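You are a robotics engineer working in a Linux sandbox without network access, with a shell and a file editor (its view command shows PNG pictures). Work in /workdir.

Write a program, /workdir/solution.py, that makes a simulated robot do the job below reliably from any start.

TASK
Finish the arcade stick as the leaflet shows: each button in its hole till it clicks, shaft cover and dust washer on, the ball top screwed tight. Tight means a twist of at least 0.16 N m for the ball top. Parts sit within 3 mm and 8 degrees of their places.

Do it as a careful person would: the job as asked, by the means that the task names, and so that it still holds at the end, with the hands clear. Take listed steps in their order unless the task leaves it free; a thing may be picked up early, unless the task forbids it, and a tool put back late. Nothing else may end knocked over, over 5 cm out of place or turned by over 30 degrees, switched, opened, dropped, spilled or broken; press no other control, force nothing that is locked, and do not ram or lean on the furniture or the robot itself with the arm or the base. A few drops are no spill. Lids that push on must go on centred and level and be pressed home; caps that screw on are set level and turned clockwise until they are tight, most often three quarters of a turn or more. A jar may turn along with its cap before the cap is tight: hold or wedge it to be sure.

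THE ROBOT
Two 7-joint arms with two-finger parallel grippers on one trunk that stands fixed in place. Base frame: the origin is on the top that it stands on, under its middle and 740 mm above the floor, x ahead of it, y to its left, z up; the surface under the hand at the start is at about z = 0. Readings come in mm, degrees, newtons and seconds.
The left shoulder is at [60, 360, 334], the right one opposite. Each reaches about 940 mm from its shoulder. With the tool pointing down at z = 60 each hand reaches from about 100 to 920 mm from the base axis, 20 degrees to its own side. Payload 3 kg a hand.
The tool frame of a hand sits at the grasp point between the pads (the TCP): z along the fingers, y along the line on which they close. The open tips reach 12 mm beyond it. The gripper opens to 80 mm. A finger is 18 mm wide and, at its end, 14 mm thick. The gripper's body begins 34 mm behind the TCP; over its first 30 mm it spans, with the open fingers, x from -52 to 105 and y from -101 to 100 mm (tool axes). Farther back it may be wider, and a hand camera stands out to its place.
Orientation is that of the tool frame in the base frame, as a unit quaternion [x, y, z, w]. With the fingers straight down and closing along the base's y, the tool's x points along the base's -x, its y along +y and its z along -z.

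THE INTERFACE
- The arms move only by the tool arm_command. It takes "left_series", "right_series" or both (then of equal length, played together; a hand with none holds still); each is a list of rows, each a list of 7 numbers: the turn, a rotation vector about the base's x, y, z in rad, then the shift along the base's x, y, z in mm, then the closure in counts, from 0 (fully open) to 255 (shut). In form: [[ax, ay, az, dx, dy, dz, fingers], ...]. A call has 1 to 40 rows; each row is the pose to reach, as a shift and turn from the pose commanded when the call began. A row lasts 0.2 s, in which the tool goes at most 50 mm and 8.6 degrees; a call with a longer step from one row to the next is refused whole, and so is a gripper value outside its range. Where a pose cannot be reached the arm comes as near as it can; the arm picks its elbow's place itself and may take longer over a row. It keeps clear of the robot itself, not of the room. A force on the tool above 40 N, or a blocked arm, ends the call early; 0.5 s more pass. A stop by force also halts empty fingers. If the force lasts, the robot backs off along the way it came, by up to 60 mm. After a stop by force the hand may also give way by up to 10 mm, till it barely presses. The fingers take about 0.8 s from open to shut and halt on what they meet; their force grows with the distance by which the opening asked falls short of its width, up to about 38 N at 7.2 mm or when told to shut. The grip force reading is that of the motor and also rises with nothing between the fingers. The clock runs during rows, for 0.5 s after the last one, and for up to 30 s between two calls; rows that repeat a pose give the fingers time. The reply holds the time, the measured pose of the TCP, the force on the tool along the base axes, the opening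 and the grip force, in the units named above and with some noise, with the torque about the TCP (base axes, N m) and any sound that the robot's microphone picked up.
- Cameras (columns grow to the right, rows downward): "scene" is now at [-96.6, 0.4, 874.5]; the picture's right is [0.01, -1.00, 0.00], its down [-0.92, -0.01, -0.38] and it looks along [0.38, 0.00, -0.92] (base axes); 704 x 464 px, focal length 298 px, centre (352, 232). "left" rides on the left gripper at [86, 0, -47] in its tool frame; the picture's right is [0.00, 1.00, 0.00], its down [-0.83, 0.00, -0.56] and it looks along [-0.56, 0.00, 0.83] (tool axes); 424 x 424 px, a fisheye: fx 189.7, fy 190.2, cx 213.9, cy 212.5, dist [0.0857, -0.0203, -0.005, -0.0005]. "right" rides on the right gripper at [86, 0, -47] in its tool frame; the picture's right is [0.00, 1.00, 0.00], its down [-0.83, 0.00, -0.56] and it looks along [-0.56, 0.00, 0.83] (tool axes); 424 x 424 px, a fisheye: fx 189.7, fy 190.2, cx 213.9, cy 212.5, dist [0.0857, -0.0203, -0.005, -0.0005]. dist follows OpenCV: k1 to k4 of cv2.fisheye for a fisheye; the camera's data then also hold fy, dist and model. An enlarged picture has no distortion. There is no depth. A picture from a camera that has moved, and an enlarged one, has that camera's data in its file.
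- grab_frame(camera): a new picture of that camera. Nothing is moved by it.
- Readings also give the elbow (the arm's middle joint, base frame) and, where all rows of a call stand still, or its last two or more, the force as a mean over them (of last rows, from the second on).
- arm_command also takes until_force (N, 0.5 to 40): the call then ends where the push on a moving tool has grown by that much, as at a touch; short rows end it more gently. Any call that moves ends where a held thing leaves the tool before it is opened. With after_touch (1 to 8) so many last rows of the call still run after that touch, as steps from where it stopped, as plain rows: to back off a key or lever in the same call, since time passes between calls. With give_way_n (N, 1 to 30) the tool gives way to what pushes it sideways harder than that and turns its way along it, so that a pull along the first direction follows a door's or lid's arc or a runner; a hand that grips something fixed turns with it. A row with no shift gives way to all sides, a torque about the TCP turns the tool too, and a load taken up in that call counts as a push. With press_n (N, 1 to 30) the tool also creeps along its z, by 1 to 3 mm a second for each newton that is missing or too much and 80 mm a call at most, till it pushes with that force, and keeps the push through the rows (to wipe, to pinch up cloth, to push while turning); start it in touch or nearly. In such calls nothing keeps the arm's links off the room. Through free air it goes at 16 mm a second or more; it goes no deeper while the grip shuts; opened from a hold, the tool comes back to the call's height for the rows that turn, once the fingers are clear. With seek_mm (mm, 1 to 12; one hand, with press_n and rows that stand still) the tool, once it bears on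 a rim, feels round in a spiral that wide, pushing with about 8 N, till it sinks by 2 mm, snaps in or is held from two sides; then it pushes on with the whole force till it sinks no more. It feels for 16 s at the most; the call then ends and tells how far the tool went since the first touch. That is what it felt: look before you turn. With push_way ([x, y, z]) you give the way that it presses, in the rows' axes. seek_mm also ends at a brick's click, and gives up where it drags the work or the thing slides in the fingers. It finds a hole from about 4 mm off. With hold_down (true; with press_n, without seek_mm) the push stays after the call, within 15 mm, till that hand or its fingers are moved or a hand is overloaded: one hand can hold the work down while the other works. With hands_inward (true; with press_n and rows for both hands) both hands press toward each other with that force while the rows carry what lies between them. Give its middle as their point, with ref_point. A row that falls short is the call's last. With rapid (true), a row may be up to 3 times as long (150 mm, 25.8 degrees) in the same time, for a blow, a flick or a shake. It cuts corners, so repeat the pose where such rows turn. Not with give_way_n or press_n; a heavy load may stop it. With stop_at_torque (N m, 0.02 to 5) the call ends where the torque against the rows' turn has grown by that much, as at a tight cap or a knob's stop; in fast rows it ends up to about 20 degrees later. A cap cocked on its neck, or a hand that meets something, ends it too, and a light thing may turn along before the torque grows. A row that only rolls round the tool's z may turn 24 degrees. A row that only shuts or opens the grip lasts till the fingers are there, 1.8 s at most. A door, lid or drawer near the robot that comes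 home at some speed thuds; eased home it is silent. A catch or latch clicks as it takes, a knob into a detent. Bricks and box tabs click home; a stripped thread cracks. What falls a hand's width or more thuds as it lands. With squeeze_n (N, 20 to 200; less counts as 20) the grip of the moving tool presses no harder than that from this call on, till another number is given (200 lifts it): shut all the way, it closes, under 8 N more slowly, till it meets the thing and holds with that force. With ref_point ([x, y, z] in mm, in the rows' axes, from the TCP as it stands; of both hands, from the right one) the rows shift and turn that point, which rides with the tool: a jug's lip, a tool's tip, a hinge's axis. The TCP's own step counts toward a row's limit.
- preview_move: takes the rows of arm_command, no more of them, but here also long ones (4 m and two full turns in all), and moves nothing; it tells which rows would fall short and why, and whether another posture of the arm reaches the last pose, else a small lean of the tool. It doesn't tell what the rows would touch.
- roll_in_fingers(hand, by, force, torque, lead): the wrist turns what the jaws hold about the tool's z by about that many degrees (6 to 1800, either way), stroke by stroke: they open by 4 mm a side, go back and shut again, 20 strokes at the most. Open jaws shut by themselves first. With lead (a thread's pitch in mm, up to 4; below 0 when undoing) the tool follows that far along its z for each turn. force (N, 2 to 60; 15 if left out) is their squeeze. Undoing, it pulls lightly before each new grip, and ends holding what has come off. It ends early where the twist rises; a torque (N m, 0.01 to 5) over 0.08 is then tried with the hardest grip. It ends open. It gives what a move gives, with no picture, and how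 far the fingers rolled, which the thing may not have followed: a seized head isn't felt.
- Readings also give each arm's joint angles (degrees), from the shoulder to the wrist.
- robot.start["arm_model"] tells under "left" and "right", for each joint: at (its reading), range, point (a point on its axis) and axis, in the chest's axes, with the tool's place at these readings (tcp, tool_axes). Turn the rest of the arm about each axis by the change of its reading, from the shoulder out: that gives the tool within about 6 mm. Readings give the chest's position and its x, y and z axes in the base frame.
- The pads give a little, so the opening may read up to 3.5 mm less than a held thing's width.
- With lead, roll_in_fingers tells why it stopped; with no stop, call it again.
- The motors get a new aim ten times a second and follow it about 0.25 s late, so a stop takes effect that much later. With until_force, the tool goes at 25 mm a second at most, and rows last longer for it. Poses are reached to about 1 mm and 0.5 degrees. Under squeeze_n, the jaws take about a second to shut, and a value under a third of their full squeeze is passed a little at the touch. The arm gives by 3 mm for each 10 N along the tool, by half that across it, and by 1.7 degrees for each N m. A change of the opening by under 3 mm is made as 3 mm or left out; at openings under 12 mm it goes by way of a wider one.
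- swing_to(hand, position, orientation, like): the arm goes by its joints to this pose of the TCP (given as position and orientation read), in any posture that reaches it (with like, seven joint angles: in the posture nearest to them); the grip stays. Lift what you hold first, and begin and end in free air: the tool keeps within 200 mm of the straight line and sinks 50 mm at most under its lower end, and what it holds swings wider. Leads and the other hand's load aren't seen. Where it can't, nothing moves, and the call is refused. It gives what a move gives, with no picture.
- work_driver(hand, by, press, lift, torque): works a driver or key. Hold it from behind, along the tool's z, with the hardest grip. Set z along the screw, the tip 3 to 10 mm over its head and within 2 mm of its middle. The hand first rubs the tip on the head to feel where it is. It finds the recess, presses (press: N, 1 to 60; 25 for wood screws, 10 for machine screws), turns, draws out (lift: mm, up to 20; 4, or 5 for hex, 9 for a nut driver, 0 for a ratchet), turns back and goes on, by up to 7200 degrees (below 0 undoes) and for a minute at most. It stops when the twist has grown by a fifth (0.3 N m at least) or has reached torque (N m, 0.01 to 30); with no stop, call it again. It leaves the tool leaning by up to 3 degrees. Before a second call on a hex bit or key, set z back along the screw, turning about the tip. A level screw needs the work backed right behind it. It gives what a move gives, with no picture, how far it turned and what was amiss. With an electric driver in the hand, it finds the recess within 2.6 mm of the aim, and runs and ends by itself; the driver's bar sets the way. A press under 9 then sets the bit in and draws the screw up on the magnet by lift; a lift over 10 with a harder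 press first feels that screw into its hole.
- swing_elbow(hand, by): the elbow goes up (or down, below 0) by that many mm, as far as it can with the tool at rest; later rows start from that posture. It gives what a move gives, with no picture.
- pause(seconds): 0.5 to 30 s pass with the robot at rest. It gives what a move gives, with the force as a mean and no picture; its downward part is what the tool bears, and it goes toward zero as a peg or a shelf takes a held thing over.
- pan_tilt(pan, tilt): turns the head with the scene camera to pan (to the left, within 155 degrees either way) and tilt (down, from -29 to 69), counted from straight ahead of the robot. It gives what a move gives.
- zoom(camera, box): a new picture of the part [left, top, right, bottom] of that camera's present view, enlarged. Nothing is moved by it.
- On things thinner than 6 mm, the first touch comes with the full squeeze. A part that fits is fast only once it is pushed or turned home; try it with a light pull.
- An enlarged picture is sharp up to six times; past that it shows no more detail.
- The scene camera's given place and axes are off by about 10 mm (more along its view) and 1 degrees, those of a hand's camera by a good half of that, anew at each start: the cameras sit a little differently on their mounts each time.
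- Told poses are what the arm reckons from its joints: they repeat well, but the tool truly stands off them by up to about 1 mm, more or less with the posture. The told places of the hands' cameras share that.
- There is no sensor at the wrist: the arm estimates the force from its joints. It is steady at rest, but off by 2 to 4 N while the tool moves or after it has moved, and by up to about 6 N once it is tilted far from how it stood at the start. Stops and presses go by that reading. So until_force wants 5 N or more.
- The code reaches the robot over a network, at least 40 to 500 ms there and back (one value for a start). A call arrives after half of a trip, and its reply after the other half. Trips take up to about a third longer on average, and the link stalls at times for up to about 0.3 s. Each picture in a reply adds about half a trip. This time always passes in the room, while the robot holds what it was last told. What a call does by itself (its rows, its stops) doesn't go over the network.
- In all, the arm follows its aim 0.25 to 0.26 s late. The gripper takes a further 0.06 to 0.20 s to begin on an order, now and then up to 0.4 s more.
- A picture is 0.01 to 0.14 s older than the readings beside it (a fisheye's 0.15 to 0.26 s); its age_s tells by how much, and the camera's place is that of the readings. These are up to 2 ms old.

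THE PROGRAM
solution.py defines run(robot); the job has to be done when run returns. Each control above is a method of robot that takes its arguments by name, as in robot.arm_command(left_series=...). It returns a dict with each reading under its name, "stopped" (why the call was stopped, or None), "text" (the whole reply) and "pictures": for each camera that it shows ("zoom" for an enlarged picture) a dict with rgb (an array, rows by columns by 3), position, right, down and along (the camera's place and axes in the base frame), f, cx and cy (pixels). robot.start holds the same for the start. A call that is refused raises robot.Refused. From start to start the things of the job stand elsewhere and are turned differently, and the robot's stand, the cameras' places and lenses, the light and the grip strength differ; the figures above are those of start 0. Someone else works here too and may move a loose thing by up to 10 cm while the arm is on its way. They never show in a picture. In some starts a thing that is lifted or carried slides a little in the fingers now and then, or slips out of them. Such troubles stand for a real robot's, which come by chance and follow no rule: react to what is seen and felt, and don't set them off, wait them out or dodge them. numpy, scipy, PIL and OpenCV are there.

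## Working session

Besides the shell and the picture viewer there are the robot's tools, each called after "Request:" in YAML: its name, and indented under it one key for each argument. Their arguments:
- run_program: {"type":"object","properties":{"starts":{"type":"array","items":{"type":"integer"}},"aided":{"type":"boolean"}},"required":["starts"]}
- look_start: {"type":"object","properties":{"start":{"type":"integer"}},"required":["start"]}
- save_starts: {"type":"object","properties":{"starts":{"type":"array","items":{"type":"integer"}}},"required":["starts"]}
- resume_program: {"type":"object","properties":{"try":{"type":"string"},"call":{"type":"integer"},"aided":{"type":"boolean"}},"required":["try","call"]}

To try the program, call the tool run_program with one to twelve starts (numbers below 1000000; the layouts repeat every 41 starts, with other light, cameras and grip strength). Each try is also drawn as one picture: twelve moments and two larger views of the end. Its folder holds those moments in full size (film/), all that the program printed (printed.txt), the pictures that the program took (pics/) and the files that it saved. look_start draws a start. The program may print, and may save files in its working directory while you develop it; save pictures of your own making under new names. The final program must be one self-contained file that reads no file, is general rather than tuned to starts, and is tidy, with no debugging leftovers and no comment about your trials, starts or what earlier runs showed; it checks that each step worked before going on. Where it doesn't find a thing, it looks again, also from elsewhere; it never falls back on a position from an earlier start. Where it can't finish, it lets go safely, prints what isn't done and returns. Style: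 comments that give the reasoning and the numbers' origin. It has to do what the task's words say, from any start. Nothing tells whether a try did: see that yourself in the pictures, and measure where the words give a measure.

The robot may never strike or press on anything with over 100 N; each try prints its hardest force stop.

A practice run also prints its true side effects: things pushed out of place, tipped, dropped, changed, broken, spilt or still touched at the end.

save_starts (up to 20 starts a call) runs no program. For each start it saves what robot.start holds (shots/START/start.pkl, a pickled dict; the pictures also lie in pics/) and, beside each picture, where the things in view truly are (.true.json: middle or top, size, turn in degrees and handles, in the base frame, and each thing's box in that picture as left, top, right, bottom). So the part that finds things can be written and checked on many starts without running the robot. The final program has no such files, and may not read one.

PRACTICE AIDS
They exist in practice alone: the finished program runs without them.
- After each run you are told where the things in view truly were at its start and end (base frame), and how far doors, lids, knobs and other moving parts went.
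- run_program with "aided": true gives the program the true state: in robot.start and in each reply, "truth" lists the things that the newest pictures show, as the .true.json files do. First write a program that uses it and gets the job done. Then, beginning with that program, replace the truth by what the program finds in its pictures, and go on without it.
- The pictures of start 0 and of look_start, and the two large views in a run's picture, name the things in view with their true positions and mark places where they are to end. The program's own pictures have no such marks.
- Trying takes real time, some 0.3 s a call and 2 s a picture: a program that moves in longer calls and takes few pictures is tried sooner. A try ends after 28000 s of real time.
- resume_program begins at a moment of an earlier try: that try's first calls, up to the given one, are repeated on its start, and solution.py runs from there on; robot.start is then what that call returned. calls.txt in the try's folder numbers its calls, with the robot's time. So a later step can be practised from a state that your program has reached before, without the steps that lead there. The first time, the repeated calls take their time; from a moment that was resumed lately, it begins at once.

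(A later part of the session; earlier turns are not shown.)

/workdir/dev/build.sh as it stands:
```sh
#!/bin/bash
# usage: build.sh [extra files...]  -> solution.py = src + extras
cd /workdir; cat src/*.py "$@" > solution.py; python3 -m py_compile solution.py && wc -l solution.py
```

```bash
cd /workdir; cat src/g_job.py
```

```text
# ------------------------------------------------------------------------------------- the job

TRUST = 0.45  # the least support of a fit that is acted on; a wrong one gets about 0.3
ATTEMPTS = 16  # for one step; each regrasp and each slip uses one up


class Job:
    def __init__(self, robot):
        self.robot, self.scene = robot, Camera(robot, "scene")
        self.arms = [Arm(robot, side) for side in ("left", "right")]
        self.done, self.case, self.board, self.table = [], None, None, None
        self.spots = []
        self.tried = []  # places at which the present step's part was looked for in vain
        self.choice, self.regrets = [], []  # the last option taken, and those that ended badly
        self.onward = None  # the prospects of that part at its seat
        self.at_seat = False  # whether that part has been let go at its seat
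        self.ball_axis = UP  # as the ball was last set down

    # Moving about

    def room(self):
        spots = [spot for spot in self.spots if spot.alone > 0.6]
        return Room(self.case, self.board, spots, self.table.guess_heights())

    def other(self, arm):
        return self.arms[arm is self.arms[0]]

    def choose(self, room, options, *over):
        """The least costly option that an arm can reach, and the way to a pose so far over it."""
        failed = []
        options = [o._replace(cost=o.cost + sum(map(o.regret, self.regrets))) for o in options]
        for option in by_cost(room, options):
            _, arm, pose, _ = option
            if not any(option.is_like(f) and crowding(f.pose) < crowding(pose) + 1 for f in failed):
                self.park([self.other(arm)])  # only one arm is over the table at a time
                path = route(room, arm, pose.raised(*over), pose)
                if path:
                    self.choice = [option]
                    return option, path
                failed.append(option)
            if len(failed) > 40:
                break
        raise Setback("no free way is in reach")

    def park(self, arms):
        for arm in arms:
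            if arm.pose.at[2] < arm.home.at[2] - 10 or self.table is None:
                high = at_height(arm.pose.at, arm.home.at[2])
                path = (route(self.room(), arm, arm.home) if self.table else
                        [arm.pose.placed(high), arm.pose.placed([LANE_X, *high[1:]]), arm.home])
                expect(path, f"the {arm.side} arm has no free way back")
                arm.travel(*path)
            arm.swing(arm.home)
            if arm.pose.steps_to(arm.home, 10, 5) > 1:
                arm.travel(arm.home)

    # Looking

    def survey(self):
        self.park(self.arms)
        view = self.scene.zoom(FIELD)
        if self.case is None or support([view], self.case) < 0.6:
            case = find_case(view, self.done)
            expect(case, "the case is not to be seen")
            self.case = case
        self.table = Survey(view, self.case, self.board)
        self.spots = self.table.spots
        for spot in self.spots:
            if WASHER in spot.kinds and spot.alone > 0.8 and spot.levels[0] == Board.SEAT:
                self.board = find_board(view, spot.at) or self.board

    def calibrate_hand(self, arm):
        """Views of the case from all round, near and far, tell how the camera sits on the hand."""
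        self.survey()
        room, views, sides = self.room(), [], []
        arm.camera.error = np.zeros(6)
        for side, height in ((-25, 250), (-90, 150), (25, 135), (90, 190), (-55, 190), (55, 150)):
            pose = Pose(at_height(self.case.at, height), arm.easy_yaw(self.case.at) + side)
            # So far back the camera faces the middle of the panel.
            pose = pose.placed(pose.world([0.67 * (height + 47 - PANEL) - 86, 0, 0]))
            path = route(room, arm, pose) or route(room, arm, pose.placed([330, 0, height]))
            if path:
                arm.travel(*path)
                views.append(arm.look(self.case.world(grid((-105, 115), (-80, 80), [0.]))))
                sides.append(side)
                if len(views) > 3 and np.ptp(sides) > 140:
                    break
        error, case = calibrate(views, *rough_calibration(views, self.case), (8, 1), 10)
        expect(all(support([corrected(view, error)], case) > 0.6 for view in views),
               "the views of the case disagree")
        arm.camera.error, self.case = error, case

    def calibrate_scene(self):
        """The case, as the hands measured it, tells how the scene camera stands."""
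        self.park(self.arms)
        self.scene.error = np.zeros(6)
        view = self.scene.zoom(FIELD)
        seen = find_case(view, self.done)
        expect(seen and distance(seen.at, self.case.at) < 60, "the case was moved")
        error = np.r_[(self.case.at - seen.at) @ view.axes, 0, 0, 0]
        self.scene.error, _ = calibrate([view], self.case, error, (12, 1.2), 0.01)

    def outlooks(self):
        """The spots that the scene camera shows, near and far; then those that the hand cameras
        show, stretch by stretch, looking back at what the scene camera cannot see."""
        yield self.spots
        for field in OUTFIELDS:
            table = Survey(self.scene.zoom(field), self.case, self.board)
            self.table.other &= table.other
            yield table.spots
        room = self.room()
        for y, x in product((0, 280, -280, -560, 560), (490, 330)):
            at = np.array([x, y, 300.])
            options = [Option(0.1 * abs(yaw - 180) + arm.strain(pose), arm, pose, 80)
                       for arm, yaw in product(self.arms, range(90, 271, 45))
                       for pose in [Pose(at, arm.unwound(at, yaw))]]
            with suppress(Setback):
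                (_, arm, _, _), path = self.choose(room, options, 0)
                arm.closure = 0
                arm.travel(*path)
                view = arm.look(at_height(arm.pose.world([-110, 0, 0]), 0) + 210 * circle(8))
                yield Survey(view, self.case, self.board).spots

    def locate(self, kind):
        """The spot that looks most like this kind. One on the panel is in the way and so goes
        first; each try at a spot in vain cuts its worth."""
        found = []
        for spots in self.outlooks():
            for spot in [spot for spot in spots if kind in spot.kinds]:
                misses = sum(distance(spot.at, place) < 15 for place in self.tried)
                urgency = 5 if PANEL in spot.levels else 1
                found.append((spot.likeness(kind) * urgency * 0.35 ** misses, spot))
            if any(worth > 0.3 for worth, _ in found):
                break
        expect(any(worth > 0.01 for worth, _ in found), f"no {kind.name} is to be seen")
        return max(found, key=lambda pair: pair[0])[1]

    def examine(self, arm, spot, guess):
        """The part at this spot, as the hand camera sees it from over the grasp."""
        view = arm.look(around(guess.at, 42))
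        view.screens += [self.case, self.board] if self.board else [self.case]
        fits = [recognise(view, spot.guesses(kind), reach)
                for kind, reach in product(spot.kinds, (7, 16))]
        # From straight above, ball and red button look alike; then the scene camera's word holds.
        part, trust = max(fits, key=lambda fit: fit[1] + 0.1 * (fit[0].kind is guess.kind))
        # Bits of the furniture pass for white parts more easily than for coloured ones.
        if trust < TRUST + 0.1 * (part.colour == "white") or part.kind is not guess.kind:
            self.tried.append(spot.at)
            raise Setback(f"no {guess.kind.name} is at {spot.at[:2].round()}")
        if part.kind is BALL:
            return find_socket(view, part) or guess.placed(part.at)
        return part

    def inspect_ball(self, arm):
        """A ball may lie on any side, so the other hand looks where its hole is."""
        looker, room = self.other(arm), self.room()
        # The hands face each other over the middle of the table, clear of all that stands on it.
        for hand in (arm, looker):
            pose = Pose([360, 90 * hand.sign, 220], -90 * hand.sign)
            path = route(room, hand, pose)
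            expect(path, "the ball cannot be shown to the other hand")
            hand.travel(*path)
            hand.raise_elbow()  # a low elbow would leave the wrist no room to bend
            hand.travel(Pose(pose.at, pose.yaw, -60))
        for eye, pitch in ((looker, -60), (arm, -60), (looker, -5)):
            arm.travel(Pose(arm.pose.at, arm.pose.yaw, pitch))
            held = arm.held.carried_by(arm.tool)
            view = eye.look(around(held.at, 26))
            view.screens += arm.screens()
            ball = fit([view], Part(BALL, held.at, view.at - held.at), 3, 0.01, (6, 4, 2, 1, 1))
            ball = find_socket(view, ball)
            if ball:
                arm.held = Part(BALL, arm.held.at, ball.axis @ arm.tool.axes)
                return
        arm.held = Part(BALL, arm.held.at, (0, 1, -0.5))  # only a pad can hide it from all three

    def measure_held(self, arm):
        """The jaws centre the part, but along their pads it may have slid and turned."""
        view, frame = arm.look(around(arm.tool.world(arm.held.at), 36)), arm.tool.axes
        guess = arm.held.carried_by(arm.tool)
        if guess.colour == "white":
            guess.colour = "any"  # what lies behind it may now be lighter as well as darker
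        turning = 0.01 if guess.kind is BALL else (1.5, 6, 1.5)
        fits = [fit([view], guess.placed(guess.at, turn(frame[:, 1], swivel) @ guess.axes),
                    (5, 1, 5), turning, (6, 4, 2.5, 1.5, 1, 1), frame=frame)
                for swivel in ((0,) if guess.kind is BALL else (0, -18, 18, -36, 36))]
        part = max(fits, key=lambda part: support([view], part) + 0.1 * (part is fits[0]))
        expect(support([view], part) > 0.3, "the part is not seen in the fingers")
        arm.held = part.seen_from(arm.tool)
        return part

    def measure_case(self, arm, step, screens):
        """The step's seat alone shows too few edges, so the nearest button holes are in view too."""
        view = arm.look(np.vstack([around(self.case.mouth(step), 45),
                                   self.case.world((10, -7, 0) + 35 * circle(8))]))
        case = fit([view], self.case, (3, 3, 0.01), (0.01, 0.01, 0.5), (5, 3, 2, 1, 1), screens)
        expect(support([view], case, screens) > TRUST, "the case is not where it was")
        self.case = case

    def measure_seated(self, arm, step):
        """How far the step's part stands over its seat; infinite if it is not there."""
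        seated = self.case.seated(step)
        self.measure_case(arm, step, [seated])
        seated, screens = self.case.seated(step), [self.case]
        view = arm.look(around(seated.at, 40))
        play = 1.2 if step.kind is WASHER else 0.4  # its own on the cover, and that of the cover
        part = max((fit([view], seated, (play, play, 8), 1, reaches, screens)
                    for reaches in ((2, 1, 1), (6, 4, 2, 1, 1))),
                   key=lambda part: support([view], part, screens))
        return part.at[2] - seated.at[2] if support([view], part, screens) > TRUST else np.inf

    # Handling

    def way_in(self, step):
        """Where the step's part has its foot when the hand has all but lowered it."""
        entry = ENTRIES[step.kind]
        return self.case.mouth(step) + (entry.height - entry.depth + 1.5) * UP

    def fetch(self, step):
        """Finds a part for this step, grips and lifts it; gives the arm that holds it, or None
        if the part first had to be drawn out to where it can be gripped."""
        kind, spot = step.kind, self.locate(step.kind)
        self.spots = [other for other in self.spots if distance(other.at, spot.at) > 12]
        self.table.other &= ~grown(spot.patch, 2)
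        room, arm = self.room(), None
        self.onward = prospects(room, self.arms, kind, self.way_in(step))
        part = Part(kind, spot.at, self.ball_axis if kind is BALL else UP).resting(spot.levels[0])
        # Each look may call for another grasp, but the hand grows ever less willing to move on.
        for inertia in (1, 5, 25, 125, 625):
            option, path = self.choose(room, grasps(room, self.arms, part, self.onward, inertia),
                                       *HOVER)
            option.arm.closure = closure_for(option.opening)
            if option.arm is arm and arm.pose.steps_to(path[-1], 15, 16) < 1:
                break
            arm = option.arm
            arm.follow(path)
            part = self.examine(arm, spot, part)
        else:
            raise Setback(f"the views of the {kind.name} disagree")
        arm.travel(path[-1], option.pose.raised(HOVER[0]), pace=15)
        arm.go(option.pose, pace=3, until_force=8)
        expect(distance(arm.pose.at, option.pose.at) < 2.5, "the fingers met something")
        if option.opening == 0:
            self.draw_out(arm, room.way_out(part))
            return None
        if grasp_pose(part, option.pose.yaw, option.pose.pitch)[1] > 2:
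            arm.go(option.pose.raised(-4.5), pace=0.5, until_force=5)  # the tips feel for the floor
        # The thin cover and washer get the lightest grip there is.
        arm.set_jaws(0, squeeze_n=20 if kind.shape.bore else 200)
        expect(arm.opening > 5, f"the {kind.name} is not between the fingers")
        held = min(part.seen_from(arm.tool).ends(), key=least_tilt)
        arm.held = held.placed(held.at * [1, 0, 1])
        arm.travel(arm.pose.raised(HOVER[0]), arm.pose.raised(*HOVER), pace=20)
        return arm

    def draw_out(self, arm, way):
        """The pads hold a part better than its ground does, so it slides along under them."""
        arm.go(arm.pose.raised(-20), pace=1.5, until_force=6)
        arm.go(arm.pose.placed(arm.pose.at + way), pace=1.5, press_n=6)
        arm.travel(arm.pose.raised(40), pace=10)

    def let_go(self, arm, rise):
        arm.held = None
        arm.set_jaws(arm.opening + 10)
        arm.travel(arm.pose.raised(rise), pace=15)

    def set_down(self, arm):
        """Stands the held part on a free spot, as upright as the hand can get it."""
        room = self.room()
        best = np.clip(righting_pitch(arm.held), *PITCHES)
        pitches = [*(best - np.sign(best) * np.arange(0, min(abs(best), 13), 3)), 0]
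        options = [o._replace(cost=o.cost + next_grasp(room, self.arms, part, self.onward))
                   for place in room.clearings(arm.pose.at)
                   for o in placings(arm, arm.held, place, pitches)
                   for part in [arm.held.carried_by(o.pose)]]
        option, path = self.choose(room, options, 30)
        arm.follow(path)
        arm.go(option.pose.raised(8), pace=10, until_force=8)
        arm.go(option.pose.raised(-1), pace=1.5, until_force=6)
        if arm.held.kind is BALL:
            ball = arm.held.carried_by(arm.tool)
            self.ball_axis = ball.axis if ball.tilt > SPHERE.topple else UP
        self.let_go(arm, 60)

    def put_on(self, arm, step):
        """Lowers the held part into its hole or over the shaft."""
        def pitch():
            most = {BALL: 0, WASHER: 8}.get(step.kind, 90)
            return np.clip(righting_pitch(arm.held), planned - most, planned + most)

        def entered():
            return rim.at[2] - arm.pose.at[2] > entry.least

        entry, planned = ENTRIES[step.kind], 0 if step.kind is BALL else righting_pitch(arm.held)
        options = placings(arm, arm.held, self.way_in(step), [planned])
        arm.follow(self.choose(self.room(), options, entry.depth + 20)[1])
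        for _ in range(3):
            self.measure_case(arm, step, [self.measure_held(arm)])
            # A washer that has tipped between the pads is tipped back by the cover's rim.
            expect(goes_on(arm.held, leeway=8) or step.kind is WASHER,
                   "the part has turned in the fingers")
            rim = holding(arm.held, self.case.mouth(step) + entry.height * UP, arm.pose.yaw, pitch())
            arm.travel(rim.raised(4), pace=10)
            # It takes the harder push for a chamfer to draw part and hand to the middle.
            for force in (8, entry.push):
                if not entered():
                    arm.go(rim.raised(-entry.depth), pace=1.2, until_force=force)
            if not entered():
                arm.stay(3, press_n=8, seek_mm=3, push_way=[0, 0, -1])
                arm.go(arm.pose.raised(max(0., rim.at[2] - entry.depth - arm.pose.at[2])), pace=4)
            expect(arm.opening > 5, "the part slipped from the fingers")
            if entered():
                self.at_seat = True
                return
            arm.travel(rim.raised(22), pace=10)
        raise Setback(f"the {step.kind.name} does not go on")

    def press_home(self, arm, step):
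        """Shut fingers press the button till it clicks; its tabs hold it only 1 mm too high, too
        little to see. They give at about 17 N, and the arm yields 3 mm for each 10 N."""
        # A leaning hand keeps its lean, and presses with the lower edge of its finger tips.
        home = Pose(np.zeros(3), arm.pose.yaw, arm.pose.pitch)
        home = home.placed(self.case.seated(step).at + step.kind.shape.top * UP
                           - home.axes @ [-np.clip(home.pitch, -8, 8), 0, TIPS])
        arm.set_jaws(0, squeeze_n=20)
        arm.go(home.raised(4), pace=3, until_force=8)
        straight = arm.pose.at[2] < home.at[2] + 7  # a cocked button is not to be forced
        for under in (6, 9) if straight else ():
            arm.go(home.raised(-under), pace=1., until_force=35)
            if "snap" in arm.text or "click" in arm.text:
                break
        arm.go(home.raised(8), pace=10)  # the force falling off may itself stop this move
        arm.travel(home.raised(32), pace=15)
        expect(straight, f"the {step.kind.name} is cocked in its hole")

    def screw_tight(self, arm, step):
        """The ball runs down about 6 turns. The hand creeps up its round top meanwhile, so it is
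        set back to the ball's middle after every 4 strokes."""
        grip = self.case.seated(step).at + 6 * UP
        for _ in range(12):
            if arm.held is None:
                arm.closure = closure_for(46)
                arm.travel(Pose(grip, arm.pose.yaw), pace=8)
            arm.held = None
            # Half as much again as the 0.16 N m asked for covers the error of the reading.
            arm.read(self.robot.roll_in_fingers(hand=arm.side, by=600, torque=0.24, lead=1))
            arm.closure = closure_for(arm.opening)
            tight = "rose to the torque" in arm.text
            if tight:
                break
        arm.travel(Pose(grip + 45 * UP, arm.pose.yaw), pace=15)
        expect(tight, "the ball top does not get tight")

    def return_to_seat(self, step):
        """Looks from several sides for a part that was let go at its seat. Gives the arm that
        then stands over it, or None if the part is gone."""
        over, room = self.case.seated(step).at + 60 * UP, self.room()
        for side in (0, -70, 70):
            options = [Option(abs(swerve) + arm.strain(pose) + arm.effort(pose), arm, pose, 50)
                       for arm, swerve in product(self.arms, (0, -30, 30))
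                       for pose in [Pose(over, arm.easy_yaw(over) + side + swerve)]]
            (_, arm, _, _), path = self.choose(room, options, 0)
            arm.closure = closure_for(50)
            arm.follow(path)
            if self.measure_seated(arm, step) < np.inf:
                return arm
        self.at_seat = False
        return None

    def attempt(self, step):
        """Tells whether the step is done; if not, its part was moved for a better grasp."""
        self.survey()
        arm = self.at_seat and self.return_to_seat(step)
        if not arm:
            arm = self.fetch(step)
            if not arm:
                return False
            if step.kind is BALL and goes_on(arm.held, leeway=8):
                self.inspect_ball(arm)
            if (not goes_on(arm.held, leeway=8)
                    or self.onward(arm, righting_pitch(arm.held)) >= ENTRIES[step.kind].regrasp):
                self.set_down(arm)
                return False
            self.put_on(arm, step)
            if step.kind is not BALL:
                self.let_go(arm, 25 if step in BUTTON_STEPS else 50)
        if step in BUTTON_STEPS:
            self.press_home(arm, step)
        elif step.kind is BALL:
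            self.screw_tight(arm, step)
        # The camera tells heights to about 1 mm.
        expect(self.measure_seated(arm, step) < 2.5, f"the {step.kind.name} is not in its seat")
        return True

    def recover(self):
        """Puts down what is still held and lifts the hands clear."""
        for arm in self.arms:
            if arm.cramped and self.table:
                loosen(self.room(), arm)
            arm.stay()
            if arm.held and arm.opening > 5:
                self.set_down(arm)
            elif arm.closure == 255 and arm.opening > 5:
                self.let_go(arm, 60)
            arm.held = None

    def persist(self, action, *arguments):
        """Tries an action until it works; False from it means that it is to be gone on with."""
        upset = False
        for _ in range(ATTEMPTS):
            try:
                if upset:
                    self.recover()
                upset = False
                if action(*arguments) is not False:
                    return True
            except (Setback, self.robot.Refused) as trouble:
                print(f"Setback: {trouble}")
                upset, self.regrets, self.choice = True, self.regrets + self.choice, []
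        return False

    def run(self):
        if (all(self.persist(self.calibrate_hand, arm) for arm in self.arms)
                and self.persist(self.calibrate_scene)):
            for step in STEPS:
                self.at_seat, self.tried, self.regrets = False, [], []
                if not self.persist(self.attempt, step):
                    self.persist(self.recover)
                    break
                self.done.append(step)
        self.persist(self.park, self.arms)
        missing = [step.kind.name for step in STEPS if step not in self.done]
        print("Not done: " + ", ".join(missing) if missing else "The arcade stick is finished.")


def run(robot):
    Job(robot).run()
```

```bash
cd /workdir; dev/build.sh dev/hook.py dev/trace.py; cat dev/hook.py dev/trace.py; cat tools/f.sh tools/show.sh; cat dev/x8.py
```

```text
1886 solution.py


# ---- development only
import builtins as _b, pickle as _pk, time as _t, traceback as _tb
np.set_printoptions(precision=2,suppress=True,linewidth=200)
_log=open('log.txt','w')
def log(*a): _b.print(*a,file=_log,flush=True)
def _extra(r): return ' | '.join(l for l in r['text'].split('\n') if not l.startswith(('left_','right_','time_s','chest','head','stops so','left joints allow','right joints allow')))
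class Proxy:
    def __init__(s,robot):
        s._r=robot;s.start=robot.start;s.Refused=robot.Refused;s._f=open('calls.pkl','wb');s.n=0;s.truth=robot.start.get('truth');s._dump('start',{},robot.start)
    def _dump(s,name,kw,r): _pk.dump((name,kw,dict(r)),s._f);s._f.flush()
    def __getattr__(s,name):
        def call(**kw):
            s.n+=1
            try: r=getattr(s._r,name)(**kw)
            except s.Refused as e:
                log(f'  [{s.n}] REFUSED',name,e);s._dump(name,kw,{'refused':str(e)});raise
            s._dump(name,kw,r)
            if r.get('truth'): s.truth=r['truth']
            side='left' if 'left_series' in kw or kw.get('hand')=='left' else 'right'
            o={k:v for k,v in kw.items() if 'series' not in k and k!='box'}
            if 'time_s' in r: log(f"  [{s.n}] {r['time_s']}s {name[:3]} {side[0]} {len(kw.get(side+'_series',[]))} {o or ''} at",r[side+'_position'],'f',r[side+'_force'],'tz',r[side+'_ft_torque'][2],'w',r[side+'_gripper_width'],_extra(r)[:260])
            elif name=='preview_move': log(f'  [{s.n}] preview',side[0],_extra(r)[:150])
            else: log(f'  [{s.n}]',name,o)
            return r
        return call
# traces of the job's steps against the truth (development only)
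_P=[None];_n=[0]
def _truth(kind,at):
    T=[o for o in (_P[0].truth or []) if kind.name in o['name']]
    if not T: return ''
    o=min(T,key=lambda o:distance(o['centre'],at));return f"off {at-np.array(o['centre'])} true tilt {o['tilt']}"
def _snap(view,bodies,tag,screens=()):
    im=np.clip(view.rgb*1.15,0,255).astype(np.uint8);im=cv2.resize(im,None,fx=1.5,fy=1.5,interpolation=cv2.INTER_CUBIC)
    for b in bodies:
        pts,n,off,sure=trace(view,b,1.5,screens)
        for p,s in zip(view.pixels(pts)*1.5,sure): cv2.circle(im,(int(p[0]),int(p[1])),1,(0,255,255) if s>.5 else (255,0,255),-1)
    cv2.putText(im,f'{_P[0].n} {tag}',(3,16),0,.55,(255,255,0));cv2.imwrite(f'v{_P[0].n:03d}.jpg',im[...,::-1])
_views=open('views.pkl','wb');_last=[None]
def _wrap(cls,name,after=None,before=None):
    f=getattr(cls,name) if cls else globals()[name]
    def g(*a,**k):
        if before: before(*a,**k)
        t=_t.process_time();r=f(*a,**k)
        if after: after(r,*a,**k)
        return r
    setattr(cls,name,g) if cls else globals().__setitem__(name,g)
def _b2(b): return (type(b).__name__,b.at,b.axes,getattr(b,'half',None),getattr(getattr(b,'kind',None),'name',None))
def _look(v,arm,*a):
    _last[0]=v;_pk.dump(dict(n=_P[0].n,side=arm.side,rgb=v.rgb.astype(np.uint8),at=v.at,axes=v.axes,f=v.f,c=v.centre,tool=_b2(arm.tool),opening=arm.opening,
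        arms=[(_b2(x.tool),x.opening,x.held and _b2(x.held)) for x in _J[0].arms],case=_b2(_J[0].case),done=len(_J[0].done),truth=_P[0].truth),_views);_views.flush()
_wrap(Arm,'look',_look)
_rec=[]
_wrap(None,'recognise',lambda r,v,g,reach:_rec.append((r,reach)) if reach>5 else None)
_wrap(Job,'choose',lambda r,s,room,o,*ab:log('CHOOSE',r[0].arm.side,r[0].pose.at,'yaw',round(r[0].pose.yaw),'pitch',round(r[0].pose.pitch,1),'cost',round(r[0].cost,1),'best',round(min(x.cost for x in o),1),'crowd',round(crowding(r[0].pose),1),'way',[int(p.at[2]) for p in r[1]]))
_ex=Job.examine
def _examine(s,arm,spot,g):
    _rec.clear();kind=g.kind
    try: return _ex(s,arm,spot,g)
    finally:
        if _rec:
            (p,t),lv=max(_rec,key=lambda r:r[0][1]);_snap(_last[0],[p],f'{p.kind.name} {t:.2f}')
            log('EXAMINE',kind.name,'spot',_truth(kind,spot.at),'| found',p.kind.name,p.at,'tilt',round(p.tilt,1),_truth(p.kind,p.at),[(r[0].kind.name[:3],lv,round(float(r[1]),2)) for r,lv in _rec])
Job.examine=_examine
def _held(p,s,arm):
    v=_last[0]
    log('HELD',arm.held.at,'axis',arm.held.axis,'support',round(support([v],p),2),_truth(p.kind,p.at));_snap(v,[p,s.case],'held')
_wrap(Job,'measure_held',_held)
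_mc=Job.measure_case
def _mcase(s,arm,st,sc):
    o=s.case
    try: _mc(s,arm,st,sc)
    finally: v=_last[0];_snap(v,[s.case],'case',sc);log('CASE',s.case.at,round(heading(s.case.axes[:,0]),2),'moved',s.case.at-o.at,'support',round(support([v],s.case,sc),2))
Job.measure_case=_mcase
_wrap(Job,'measure_seated',lambda r,s,arm,st:(log('SEATED',st.kind.name,round(r,2),_truth(st.kind,s.case.seated(st).at)),_snap(_last[0],[s.case.seated(st)],f'seated {r:.1f}',[s.case.block()])))
_wrap(None,'calibrate',lambda r,vs,*a:log('CALIB',r[0][:3],np.degrees(r[0][3:]),r[1].at,round(heading(r[1].axes[:,0]),2),[round(float(support([corrected(v,r[0])],r[1])),2) for v in vs],[(o['centre'],o['yaw']) for o in _P[0].truth or [] if 'case' in o['name']]))
_wrap(Job,'attempt',before=lambda s,st:log('=== STEP',STEPS.index(st),st.kind.name))
_wrap(Job,'survey',lambda r,s:log('SURVEY',' '.join(f"{p.kinds[0].name[:3]}({p.at[0]:.0f},{p.at[1]:.0f})" for p in s.spots if p.alone>.7),'board',s.board and s.board.at))
_wrap(None,'find_socket',lambda r,v,b:(log('SOCKET',r and (r.axis,round(r.tilt,1)),_truth(BALL,b.at)),_snap(v,[r or b],'socket')))
_wrap(Job,'inspect_ball',lambda r,s,arm:log('INSPECTED',arm.held.axis,round(held_tilt(arm.held,0),1)))
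_wrap(None,'loosen',lambda r,room,a:log('LOOSENED',a.side,a.pose.at,a.joints))
_wrap(None,'prospects',lambda r,room,arms,k,f:log('PROSPECTS',f[:2],*[np.round([r(a,p) for p in (-12,-6,0,6,12)]) for a in arms]))
_wrap(Job,'locate',lambda r,s,k:log('LOCATE',r.at,round(r.likeness(k),2),'alone',round(r.alone,2),r.levels))
def print(*a): _b.print(f'[{_P[0].n}]',*a);log('!!!',*a)
_J=[None]
def run(robot):
    _P[0]=robot=Proxy(robot);_J[0]=job=Job(robot)
    try: main(job)
    except Exception: log(_tb.format_exc());raise
    finally: log('CPU',_t.process_time())
def main(job): job.run()
f () 
{ 
    awk -v a=$2 -v b=$3 '/^  \[[0-9]+\]/{n=substr($1,2)+0} n>=a&&n<=b' runs/$1/log.txt | grep -v "preview\|zoom" | sed 's/the force on the tool changed by as much.*/FORCE/' | cut -c1-${4:-210}
}
#!/bin/bash
# the job-level lines of a run's log
grep -v "^  \[" /workdir/runs/$1/log.txt | cut -c1-${2:-230}
# realistic drops: the jaws open at a random row of the carry to the seat
import random as _rnd
_drops={};_arm=[None];_R=_rnd.Random()
_po=Job.put_on;_cmd=Arm.command
def _tstate(kind): return [(o['centre'],o['tilt']) for o in _P[0].truth if kind.name in o['name']]
def _command(a,rows,**o):
    if _arm[0] is a and len(rows)>3 and np.linalg.norm(rows[-1][3:5])>40:
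        k=_R.randrange(1,len(rows)-1);rows=[r[:6]+[r[6] if i<k else 60] for i,r in enumerate(rows[:k+3])];_arm[0]=None
        kind=a.held.kind;a.held=None;a.closure=60;_cmd(a,rows);a.stay(8);a.look(around(at_height(a.pose.at,0),200));log('DROPPED',a.pose.at,_tstate(kind))
        raise Setback('dev drop')
    return _cmd(a,rows,**o)
Arm.command=_command
def _put_on(s,arm,step):
    k=STEPS.index(step);n=_drops[k]=_drops.get(k,0)+1
    _R.seed(int(s.case.at[0]/7)*131+k*5+n+int(_P[0].start['left_position'][0]))
    if k>=5 and n<=(2 if k>6 else 1): _arm[0]=arm
    try: return _po(s,arm,step)
    finally: _arm[0]=None
Job.put_on=_put_on
ATTEMPTS=12
```

Request:
run_program:
  starts: [59,44]
  aided: true

```text
start 59: the program ran to its end; ended at 1326 s after 578 calls; force stops 2, the hardest at 40 N; side effects: none; picture: runs/038_start59/film.png
truly, at the start (base frame, mm): arcade stick case middle [271.0, -80.0, 45.0], turned -91.0 degrees; shaft cover middle [175.0, 248.0, 14.0], turned 4.0 degrees; dust washer middle [268.0, 170.0, 23.0], turned -77.0 degrees; large blue button middle [263.0, -271.0, 14.0], turned 106.0 degrees; large yellow button middle [158.0, 128.0, 14.0], turned -124.0 degrees; large red button middle [101.0, -26.0, 14.0], turned 72.0 degrees; large green button middle [50.0, -183.0, 14.0], turned -165.0 degrees; large red button middle [349.0, -279.0, 14.0], turned 102.0 degrees; large blue button middle [131.0, -180.0, 14.0], turned -144.0 degrees; small orange button middle [389.0, 98.0, 14.0], turned -110.0 degrees; ball top middle [396.0, 240.0, 15.0], turned 145.0 degrees; arcade stick leaflet middle [526.0, -65.0, 133.0], turned -92.0 degrees; hard drive middle [358.0, 317.0, 54.0], turned -90.0 degrees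; hard drive middle [358.0, 355.0, 54.0], turned -90.0 degrees; hard drive middle [358.0, 393.0, 54.0], turned -90.0 degrees; peg board middle [295.0, 153.0, 13.0], turned -77.0 degrees
truly, at the end (base frame, mm): arcade stick case middle [271.0, -80.0, 45.0], turned -91.0 degrees; shaft cover middle [264.0, -2.0, 66.0], turned 22.0 degrees; dust washer middle [264.0, -1.0, 53.0], turned -76.0 degrees; large blue button middle [253.0, -166.0, 47.0], turned 105.0 degrees; large yellow button middle [294.0, -129.0, 47.0], turned -92.0 degrees; large red button middle [255.0, -127.0, 47.0], turned -152.0 degrees; large green button middle [243.0, -88.0, 47.0], turned -150.0 degrees; large red button middle [292.0, -166.0, 47.0], turned 102.0 degrees; large blue button middle [282.0, -92.0, 47.0], turned -143.0 degrees; small orange button middle [329.0, -59.0, 47.0], turned -109.0 degrees; ball top middle [264.0, -2.0, 97.0], turned 119.0 degrees; server frame middle [270.0, 635.0, 25.0], turned -90.0 degrees; game server leaflet middle [569.0, 635.0, 133.0], turned -90.0 degrees; drive spacer middle [415.0, 635.0, 10.0], turned -90.0 degrees; hard drive middle [358.0, 431.0, 54.0], turned -90.0 degrees; thumb nut middle [284.0, 431.0, 26.0], turned -90.0 degrees
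[578] The arcade stick is finished.

start 44: the program ran to its end; ended at 975 s after 478 calls; force stops 1, the hardest at 40 N; side effects: none; picture: runs/038_start44/film.png
truly, at the start (base frame, mm): arcade stick case middle [327.0, -107.0, 45.0], turned -86.0 degrees; shaft cover middle [213.0, 149.0, 14.0], turned -160.0 degrees; dust washer middle [320.0, 132.0, 23.0], turned -73.0 degrees; large blue button middle [388.0, -325.0, 14.0], turned 46.0 degrees; large yellow button middle [143.0, 37.0, 14.0], turned 143.0 degrees; large red button middle [81.0, -231.0, 14.0], turned -95.0 degrees; large green button middle [387.0, -409.0, 14.0], turned 6.0 degrees; large red button middle [207.0, -334.0, 14.0], turned 11.0 degrees; large blue button middle [129.0, -87.0, 14.0], turned 98.0 degrees; small orange button middle [157.0, 108.0, 14.0], turned -128.0 degrees; ball top middle [228.0, 203.0, 16.0], turned -152.0 degrees; hard drive middle [408.0, 267.0, 54.0], turned -90.0 degrees; arcade stick leaflet middle [594.0, -37.0, 133.0], turned -86.0 degrees; hard drive middle [408.0, 305.0, 54.0], turned -90.0 degrees; hard drive middle [408.0, 343.0, 54.0], turned -90.0 degrees; antenna middle [334.0, 261.0, 47.0], turned -90.0 degrees
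truly, at the end (base frame, mm): arcade stick case middle [327.0, -107.0, 45.0], turned -86.0 degrees; shaft cover middle [313.0, -30.0, 66.0], turned -139.0 degrees; dust washer middle [313.0, -30.0, 53.0], turned -73.0 degrees; large blue button middle [316.0, -194.0, 47.0], turned 60.0 degrees; large yellow button middle [354.0, -154.0, 47.0], turned 142.0 degrees; large red button middle [355.0, -191.0, 47.0], turned -34.0 degrees; large green button middle [300.0, -117.0, 47.0], turned 51.0 degrees; large red button middle [315.0, -155.0, 47.0], turned -4.0 degrees; large blue button middle [340.0, -118.0, 47.0], turned 99.0 degrees; small orange button middle [383.0, -81.0, 47.0], turned -127.0 degrees; ball top middle [313.0, -30.0, 97.0], turned -140.0 degrees; server frame middle [320.0, 585.0, 25.0], turned -90.0 degrees; drive spacer middle [465.0, 585.0, 10.0], turned -90.0 degrees; game server leaflet middle [619.0, 585.0, 133.0], turned -90.0 degrees; card holder middle [340.0, 847.0, 11.0], turned -90.0 degrees
[478] The arcade stick is finished.
```

```bash
cd /workdir; tools/show.sh 038_start59 170 | grep -v "^CASE\|^HELD\|^SURVEY\|^PROSP" | head -120
```

```text
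CALIB [ 2.49  3.24 12.01] [ 0.45 -0.16  0.24] [270.99 -79.79  52.5 ] -91.1 [0.83, 0.85, 0.8, 0.87] [([271.0, -80.0, 45.0], -91.0)]
CALIB [ 9.53 -2.85  6.91] [ 0.09  0.67 -0.12] [270.8  -80.23  52.5 ] -90.49 [0.84, 0.87, 0.81, 0.83] [([271.0, -80.0, 45.0], -91.0)]
CALIB [ 1.73 -1.4   0.26] [-0.57 -0.08 -0.02] [270.8  -80.23  52.5 ] -90.49 [0.9] [([271.0, -80.0, 45.0], -91.0)]
=== STEP 0 red button
LOCATE [ 350.09 -279.96   14.5 ] 1.66 alone 1.0 [0]
CHOOSE left [ 350.09 -279.96   30.2 ] yaw -15 pitch 0.0 cost 9.3 best 9.3 crowd 0.0 way [399, 135, 90]
EXAMINE red button spot off [ 1.09 -0.96  0.5 ] true tilt 0 | found red button [ 348.45 -279.46   13.97] tilt 0.6 off [-0.55 -0.46 -0.03] true tilt 0 [('red', 7, 0.81), (
CHOOSE left [ 348.38 -279.51   29.67] yaw -15 pitch 0.0 cost 2.8 best 2.8 crowd 0.0 way [135, 135, 89]
CHOOSE left [ 292.57 -166.62   77.09] yaw -15 pitch 0.4 cost 2.1 best 2.1 crowd 0.0 way [108, 108, 105]
SEATED red button -0.46 off [-0.7  -0.68 -0.4 ] true tilt 0
=== STEP 1 yellow button
LOCATE [156.58 126.39  14.5 ] 1.34 alone 1.0 [0]
CHOOSE right [157.   126.51  30.28] yaw 15 pitch 12.0 cost 15.7 best 15.7 crowd 0.0 way [399, 135, 89]
EXAMINE yellow button spot off [-1.42 -1.61  0.5 ] true tilt 0 | found yellow button [158.45 127.61  14.01] tilt 1.1 off [ 0.45 -0.39  0.01] true tilt 0 [('yel', 7, 0.81)
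CHOOSE right [158.62 127.68  29.76] yaw 15 pitch 9.0 cost 11.9 best 11.9 crowd 0.0 way [135, 135, 89]
CHOOSE right [ 294.66 -129.11   76.71] yaw 45 pitch 9.9 cost 9.9 best 9.9 crowd 0.0 way [135, 135, 104]
SEATED yellow button -0.21 off [ 0.51 -0.68 -0.4 ] true tilt 0
=== STEP 2 blue button
LOCATE [ 132.8 -182.7   14.5] 1.89 alone 1.0 [0]
CHOOSE left [ 132.89 -182.65   30.21] yaw -150 pitch -3.0 cost 12.8 best 11.3 crowd 0.0 way [400, 135, 90]
EXAMINE blue button spot off [ 1.8 -2.7  0.5] true tilt 0 | found blue button [ 130.92 -180.06   14.17] tilt 0.7 off [-0.08 -0.06  0.17] true tilt 0 [('blu', 7, 0.77), ('
CHOOSE left [ 131.1  -179.97   29.87] yaw -150 pitch -3.0 cost 4.1 best 4.1 crowd 0.0 way [135, 135, 89]
CHOOSE left [282.64 -92.71  76.74] yaw -150 pitch -2.1 cost 1.7 best 1.7 crowd 0.0 way [108, 108, 104]
SEATED blue button -0.45 off [-0.07  0.32 -0.4 ] true tilt 0
=== STEP 3 blue button
LOCATE [ 266.23 -273.27   14.5 ] 0.95 alone 1.0 [0]
CHOOSE left [ 266.23 -273.27   30.2 ] yaw -30 pitch 0.0 cost 9.0 best 8.7 crowd 0.0 way [399, 135, 90]
EXAMINE blue button spot off [ 3.23 -2.27  0.5 ] true tilt 0 | found blue button [ 262.87 -271.72   14.04] tilt 0.9 off [-0.13 -0.72  0.04] true tilt 0 [('blu', 7, 0.84),
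CHOOSE left [ 262.84 -271.76   29.74] yaw -30 pitch 3.0 cost 4.2 best 2.8 crowd 0.0 way [135, 135, 89]
CHOOSE left [ 253.11 -165.45   76.66] yaw -30 pitch 3.6 cost 1.0 best 1.0 crowd 0.0 way [108, 108, 104]
SEATED blue button -0.41 off [-0.89 -0.87 -0.4 ] true tilt 0
=== STEP 4 red button
LOCATE [102.88 -28.21  14.5 ] 1.08 alone 1.0 [0]
CHOOSE left [101.41 -27.82  32.72] yaw -15 pitch 33.0 cost 74.3 best 9.9 crowd 0.0 way [400, 135, 87]
EXAMINE red button spot off [ 1.88 -2.21  0.5 ] true tilt 0 | found red button [101.01 -26.34  14.26] tilt 0.2 off [ 0.01 -0.34  0.26] true tilt 0 [('red', 7, 0.95), ('re
CHOOSE left [102.65 -26.34  30.45] yaw 0 pitch 33.0 cost 64.4 best 9.3 crowd 0.0 way [135, 135, 84]
CHOOSE left [ 343.04 -302.93   30.42] yaw -225 pitch 33.1 cost 17.3 best 5.0 crowd 0.0 way [200, 200, 200, 200, 60]
=== STEP 4 red button
LOCATE [ 345.98 -305.68   14.5 ] 1.65 alone 1.0 [0]
CHOOSE left [ 346.07 -305.37   30.25] yaw -105 pitch -9.0 cost 14.6 best 12.9 crowd 0.0 way [400, 135, 89]
EXAMINE red button spot off [ 1.98 -1.68  0.5 ] true tilt 0 | found red button [ 343.52 -304.93   14.31] tilt 0.7 off [-0.48 -0.93  0.31] true tilt 0 [('red', 7, 0.8), ('
CHOOSE left [ 343.64 -304.52   30.06] yaw -105 pitch -9.0 cost 5.7 best 5.7 crowd 0.0 way [135, 135, 89]
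CHOOSE left [ 254.83 -126.95   76.62] yaw -105 pitch -8.2 cost 2.1 best 2.1 crowd 0.0 way [108, 108, 104]
SEATED red button -0.03 off [-0.99 -0.38 -0.4 ] true tilt 0
=== STEP 5 green button
LOCATE [  51.14 -186.89   14.5 ] 1.67 alone 1.0 [0]
CHOOSE left [  51.86 -186.16   30.5 ] yaw -135 pitch -24.0 cost 57.4 best 12.9 crowd 0.0 way [399, 399, 200, 200, 87]
EXAMINE green button spot off [ 1.14 -3.89  0.5 ] true tilt 0 | found green button [  48.91 -183.43   14.51] tilt 1.0 off [-1.09 -0.43  0.51] true tilt 0 [('gre', 7, 0.82
CHOOSE left [  49.74 -182.62   30.51] yaw -135 pitch -24.0 cost 48.6 best 6.8 crowd 0.0 way [135, 135, 87]
CHOOSE left [498.05 248.08  30.3 ] yaw -120 pitch -23.1 cost 5.2 best 4.9 crowd 0.0 way [200, 200, 200, 200, 60]
=== STEP 5 green button
LOCATE [492.64 247.54  14.5 ] 1.76 alone 1.0 [0]
CHOOSE left [492.64 247.54  30.2 ] yaw -60 pitch 0.0 cost 6.2 best 4.7 crowd 0.0 way [399, 135, 90]
EXAMINE green button spot off [-5.36 -0.46  0.5 ] true tilt 0 | found green button [498.34 247.63  14.18] tilt 0.5 off [ 0.34 -0.37  0.18] true tilt 0 [('gre', 7, 0.71), 
CHOOSE left [498.37 247.57  29.88] yaw -60 pitch 0.0 cost 2.6 best 2.6 crowd 0.0 way [135, 135, 89]
CHOOSE left [244.04 -87.58  76.08] yaw -60 pitch -0.3 cost 4.3 best 4.3 crowd 0.0 way [135, 135, 104]
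SEATED green button -0.55 off [-0.39 -0.69 -0.4 ] true tilt 0
=== STEP 6 orange button
LOCATE [385.98  98.13  15.5 ] 1.53 alone 1.0 [0]
CHOOSE left [385.66  98.13  30.25] yaw 0 pitch -9.0 cost 10.5 best 6.6 crowd 0.0 way [400, 135, 89]
EXAMINE orange button spot off [-3.02  0.13  1.5 ] true tilt 0 | found orange button [388.74  97.42  14.24] tilt 0.6 off [-0.26 -0.58  0.24] true tilt 0 [('bal', 7, 0.18)
CHOOSE left [388.46  97.35  29.98] yaw 0 pitch -9.0 cost 8.0 best 3.7 crowd 0.0 way [135, 135, 89]
CHOOSE left [328.78 -59.28  76.06] yaw 0 pitch -9.3 cost 3.5 best 3.5 crowd 0.0 way [108, 108, 104]
SEATED orange button 0.24 off [-0.02 -0.03 -0.4 ] true tilt 0
=== STEP 7 shaft cover
LOCATE [171.71 247.18  13.5 ] 1.26 alone 1.0 [0]
CHOOSE right [171.83 246.75  27.58] yaw 105 pitch -12.0 cost 15.2 best 15.2 crowd 0.0 way [399, 135, 86]
EXAMINE shaft cover spot off [-3.29 -0.82 -0.5 ] true tilt 0 | found shaft cover [174.95 247.72  13.37] tilt 0.4 off [-0.05 -0.28 -0.63] true tilt 0 [('sha', 7, 0.87), ('
CHOOSE right [175.05 247.32  27.46] yaw 105 pitch -12.0 cost 9.7 best 7.4 crowd 0.0 way [135, 135, 86]
CHOOSE right [265.2   -2.13  82.13] yaw 120 pitch -12.6 cost 29.6 best 2.6 crowd 0.0 way [108, 139, 139]
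SEATED shaft cover -0.27 off [-0.33 -0.4  -0.  ] true tilt 0
=== STEP 8 dust washer
LOCATE [265.38 168.61  23.  ] 2.08 alone 1.0 [22.0, 10.0, 0]
CHOOSE right [265.38 168.61  31.  ] yaw 120 pitch 0.0 cost 10.1 best 8.0 crowd 0.0 way [400, 135, 91]
EXAMINE dust washer spot off [-2.62 -1.39  0.  ] true tilt 0 | found dust washer [268.45 169.5   22.87] tilt 0.1 off [ 0.45 -0.5  -0.13] true tilt 0 [('dus', 7, 0.91), ('
CHOOSE right [268.45 169.5   30.87] yaw 120 pitch 0.0 cost 2.5 best 2.5 crowd 0.0 way [135, 135, 90]
CHOOSE right [263.34  -1.92  76.56] yaw 120 pitch -0.4 cost 2.4 best 2.4 crowd 0.0 way [108, 124, 124]
SEATED dust washer 0.27 off [-0.46 -1.57  0.5 ] true tilt 0
=== STEP 9 ball top
LOCATE [391.24 239.88  15.5 ] 1.2 alone 1.0 [0]
CHOOSE right [391.24 239.88  18.5 ] yaw 105 pitch 0.0 cost 17.3 best 8.2 crowd 0.0 way [399, 135, 78]
SOCKET None off [0.9  0.68 0.18] true tilt 108
EXAMINE ball top spot off [-4.76 -0.12  0.5 ] true tilt 108 | found ball top [396.9  240.68  15.18] tilt 0.0 off [0.9  0.68 0.18] true tilt 108 [('bal', 7, 0.73), ('bal',
CHOOSE right [396.9  240.68  18.18] yaw 90 pitch 0.0 cost 12.3 best 2.5 crowd 0.0 way [135, 135, 78]
SOCKET None off [ 0.27 -0.99  1.02] true tilt 155
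SOCKET None off [ 1.26 -0.79  0.81] true tilt 154
SOCKET (array([-0.38, -0.85, -0.36]), 110.9) off [-0.16  0.25  0.6 ] true tilt 113
INSPECTED [0.88 0.38 0.28] 106.1
CHOOSE right [160.45 119.18  19.1 ] yaw 60 pitch 54.0 cost 331.0 best 208.0 crowd 0.0 way [220, 200, 49]
=== STEP 9 ball top
LOCATE [159.17 121.47  15.5 ] 1.26 alone 1.0 [0]
CHOOSE right [159.55 121.89  25.63] yaw 48 pitch 15.0 cost 83.3 best 46.3 crowd 0.0 way [400, 135, 84]
SOCKET None off [ 1.15  0.34 -1.71] true tilt 41
EXAMINE ball top spot off [-1.83 -1.53 -1.5 ] true tilt 41 | found ball top [162.15 123.34  15.29] tilt 0.0 off [ 1.15  0.34 -1.71] true tilt 41 [('bal', 7, 0.87), ('bal'
CHOOSE right [162.53 123.76  23.42] yaw 48 pitch 15.0 cost 77.5 best 42.1 crowd 0.0 way [135, 135, 82]
CHOOSE right [ 443.73 -373.2    22.49] yaw -75 pitch 57.0 cost 86.4 best 66.1 crowd 0.0 way [200, 200, 52]
=== STEP 9 ball top
LOCATE [ 441.05 -367.57   15.5 ] 1.36 alone 1.0 [0]
CHOOSE right [ 441.05 -367.57   18.5 ] yaw 30 pitch 0.0 cost 7.0 best 6.1 crowd 0.0 way [400, 135, 78]
SOCKET None off [ 0.39 -0.16 -0.74] true tilt 0
EXAMINE ball top spot off [ 2.05 -0.57 -0.5 ] true tilt 0 | found ball top [ 439.39 -367.16   15.26] tilt 0.0 off [ 0.39 -0.16 -0.74] true tilt 0 [('bal', 7, 0.72), ('bal
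CHOOSE right [ 439.39 -367.16   18.26] yaw 30 pitch 0.0 cost 5.0 best 5.0 crowd 0.0 way [135, 135, 78]
SOCKET (array([-0.02, -0.88,  0.47]), 62.0) off [0.26 0.88 0.35] true tilt 60
INSPECTED [ 0.03  0.01 -1.  ] 2.1
CHOOSE right [264.31  -2.01 100.12] yaw 90 pitch 0.0 cost 9.8 best 9.8 crowd 0.0 way [300, 300, 300, 300, 129]
SEATED ball top -0.64 off [-0.84  0.51 -0.5 ] true tilt 0
!!! The arcade stick is finished.
CPU 95.510067475
```

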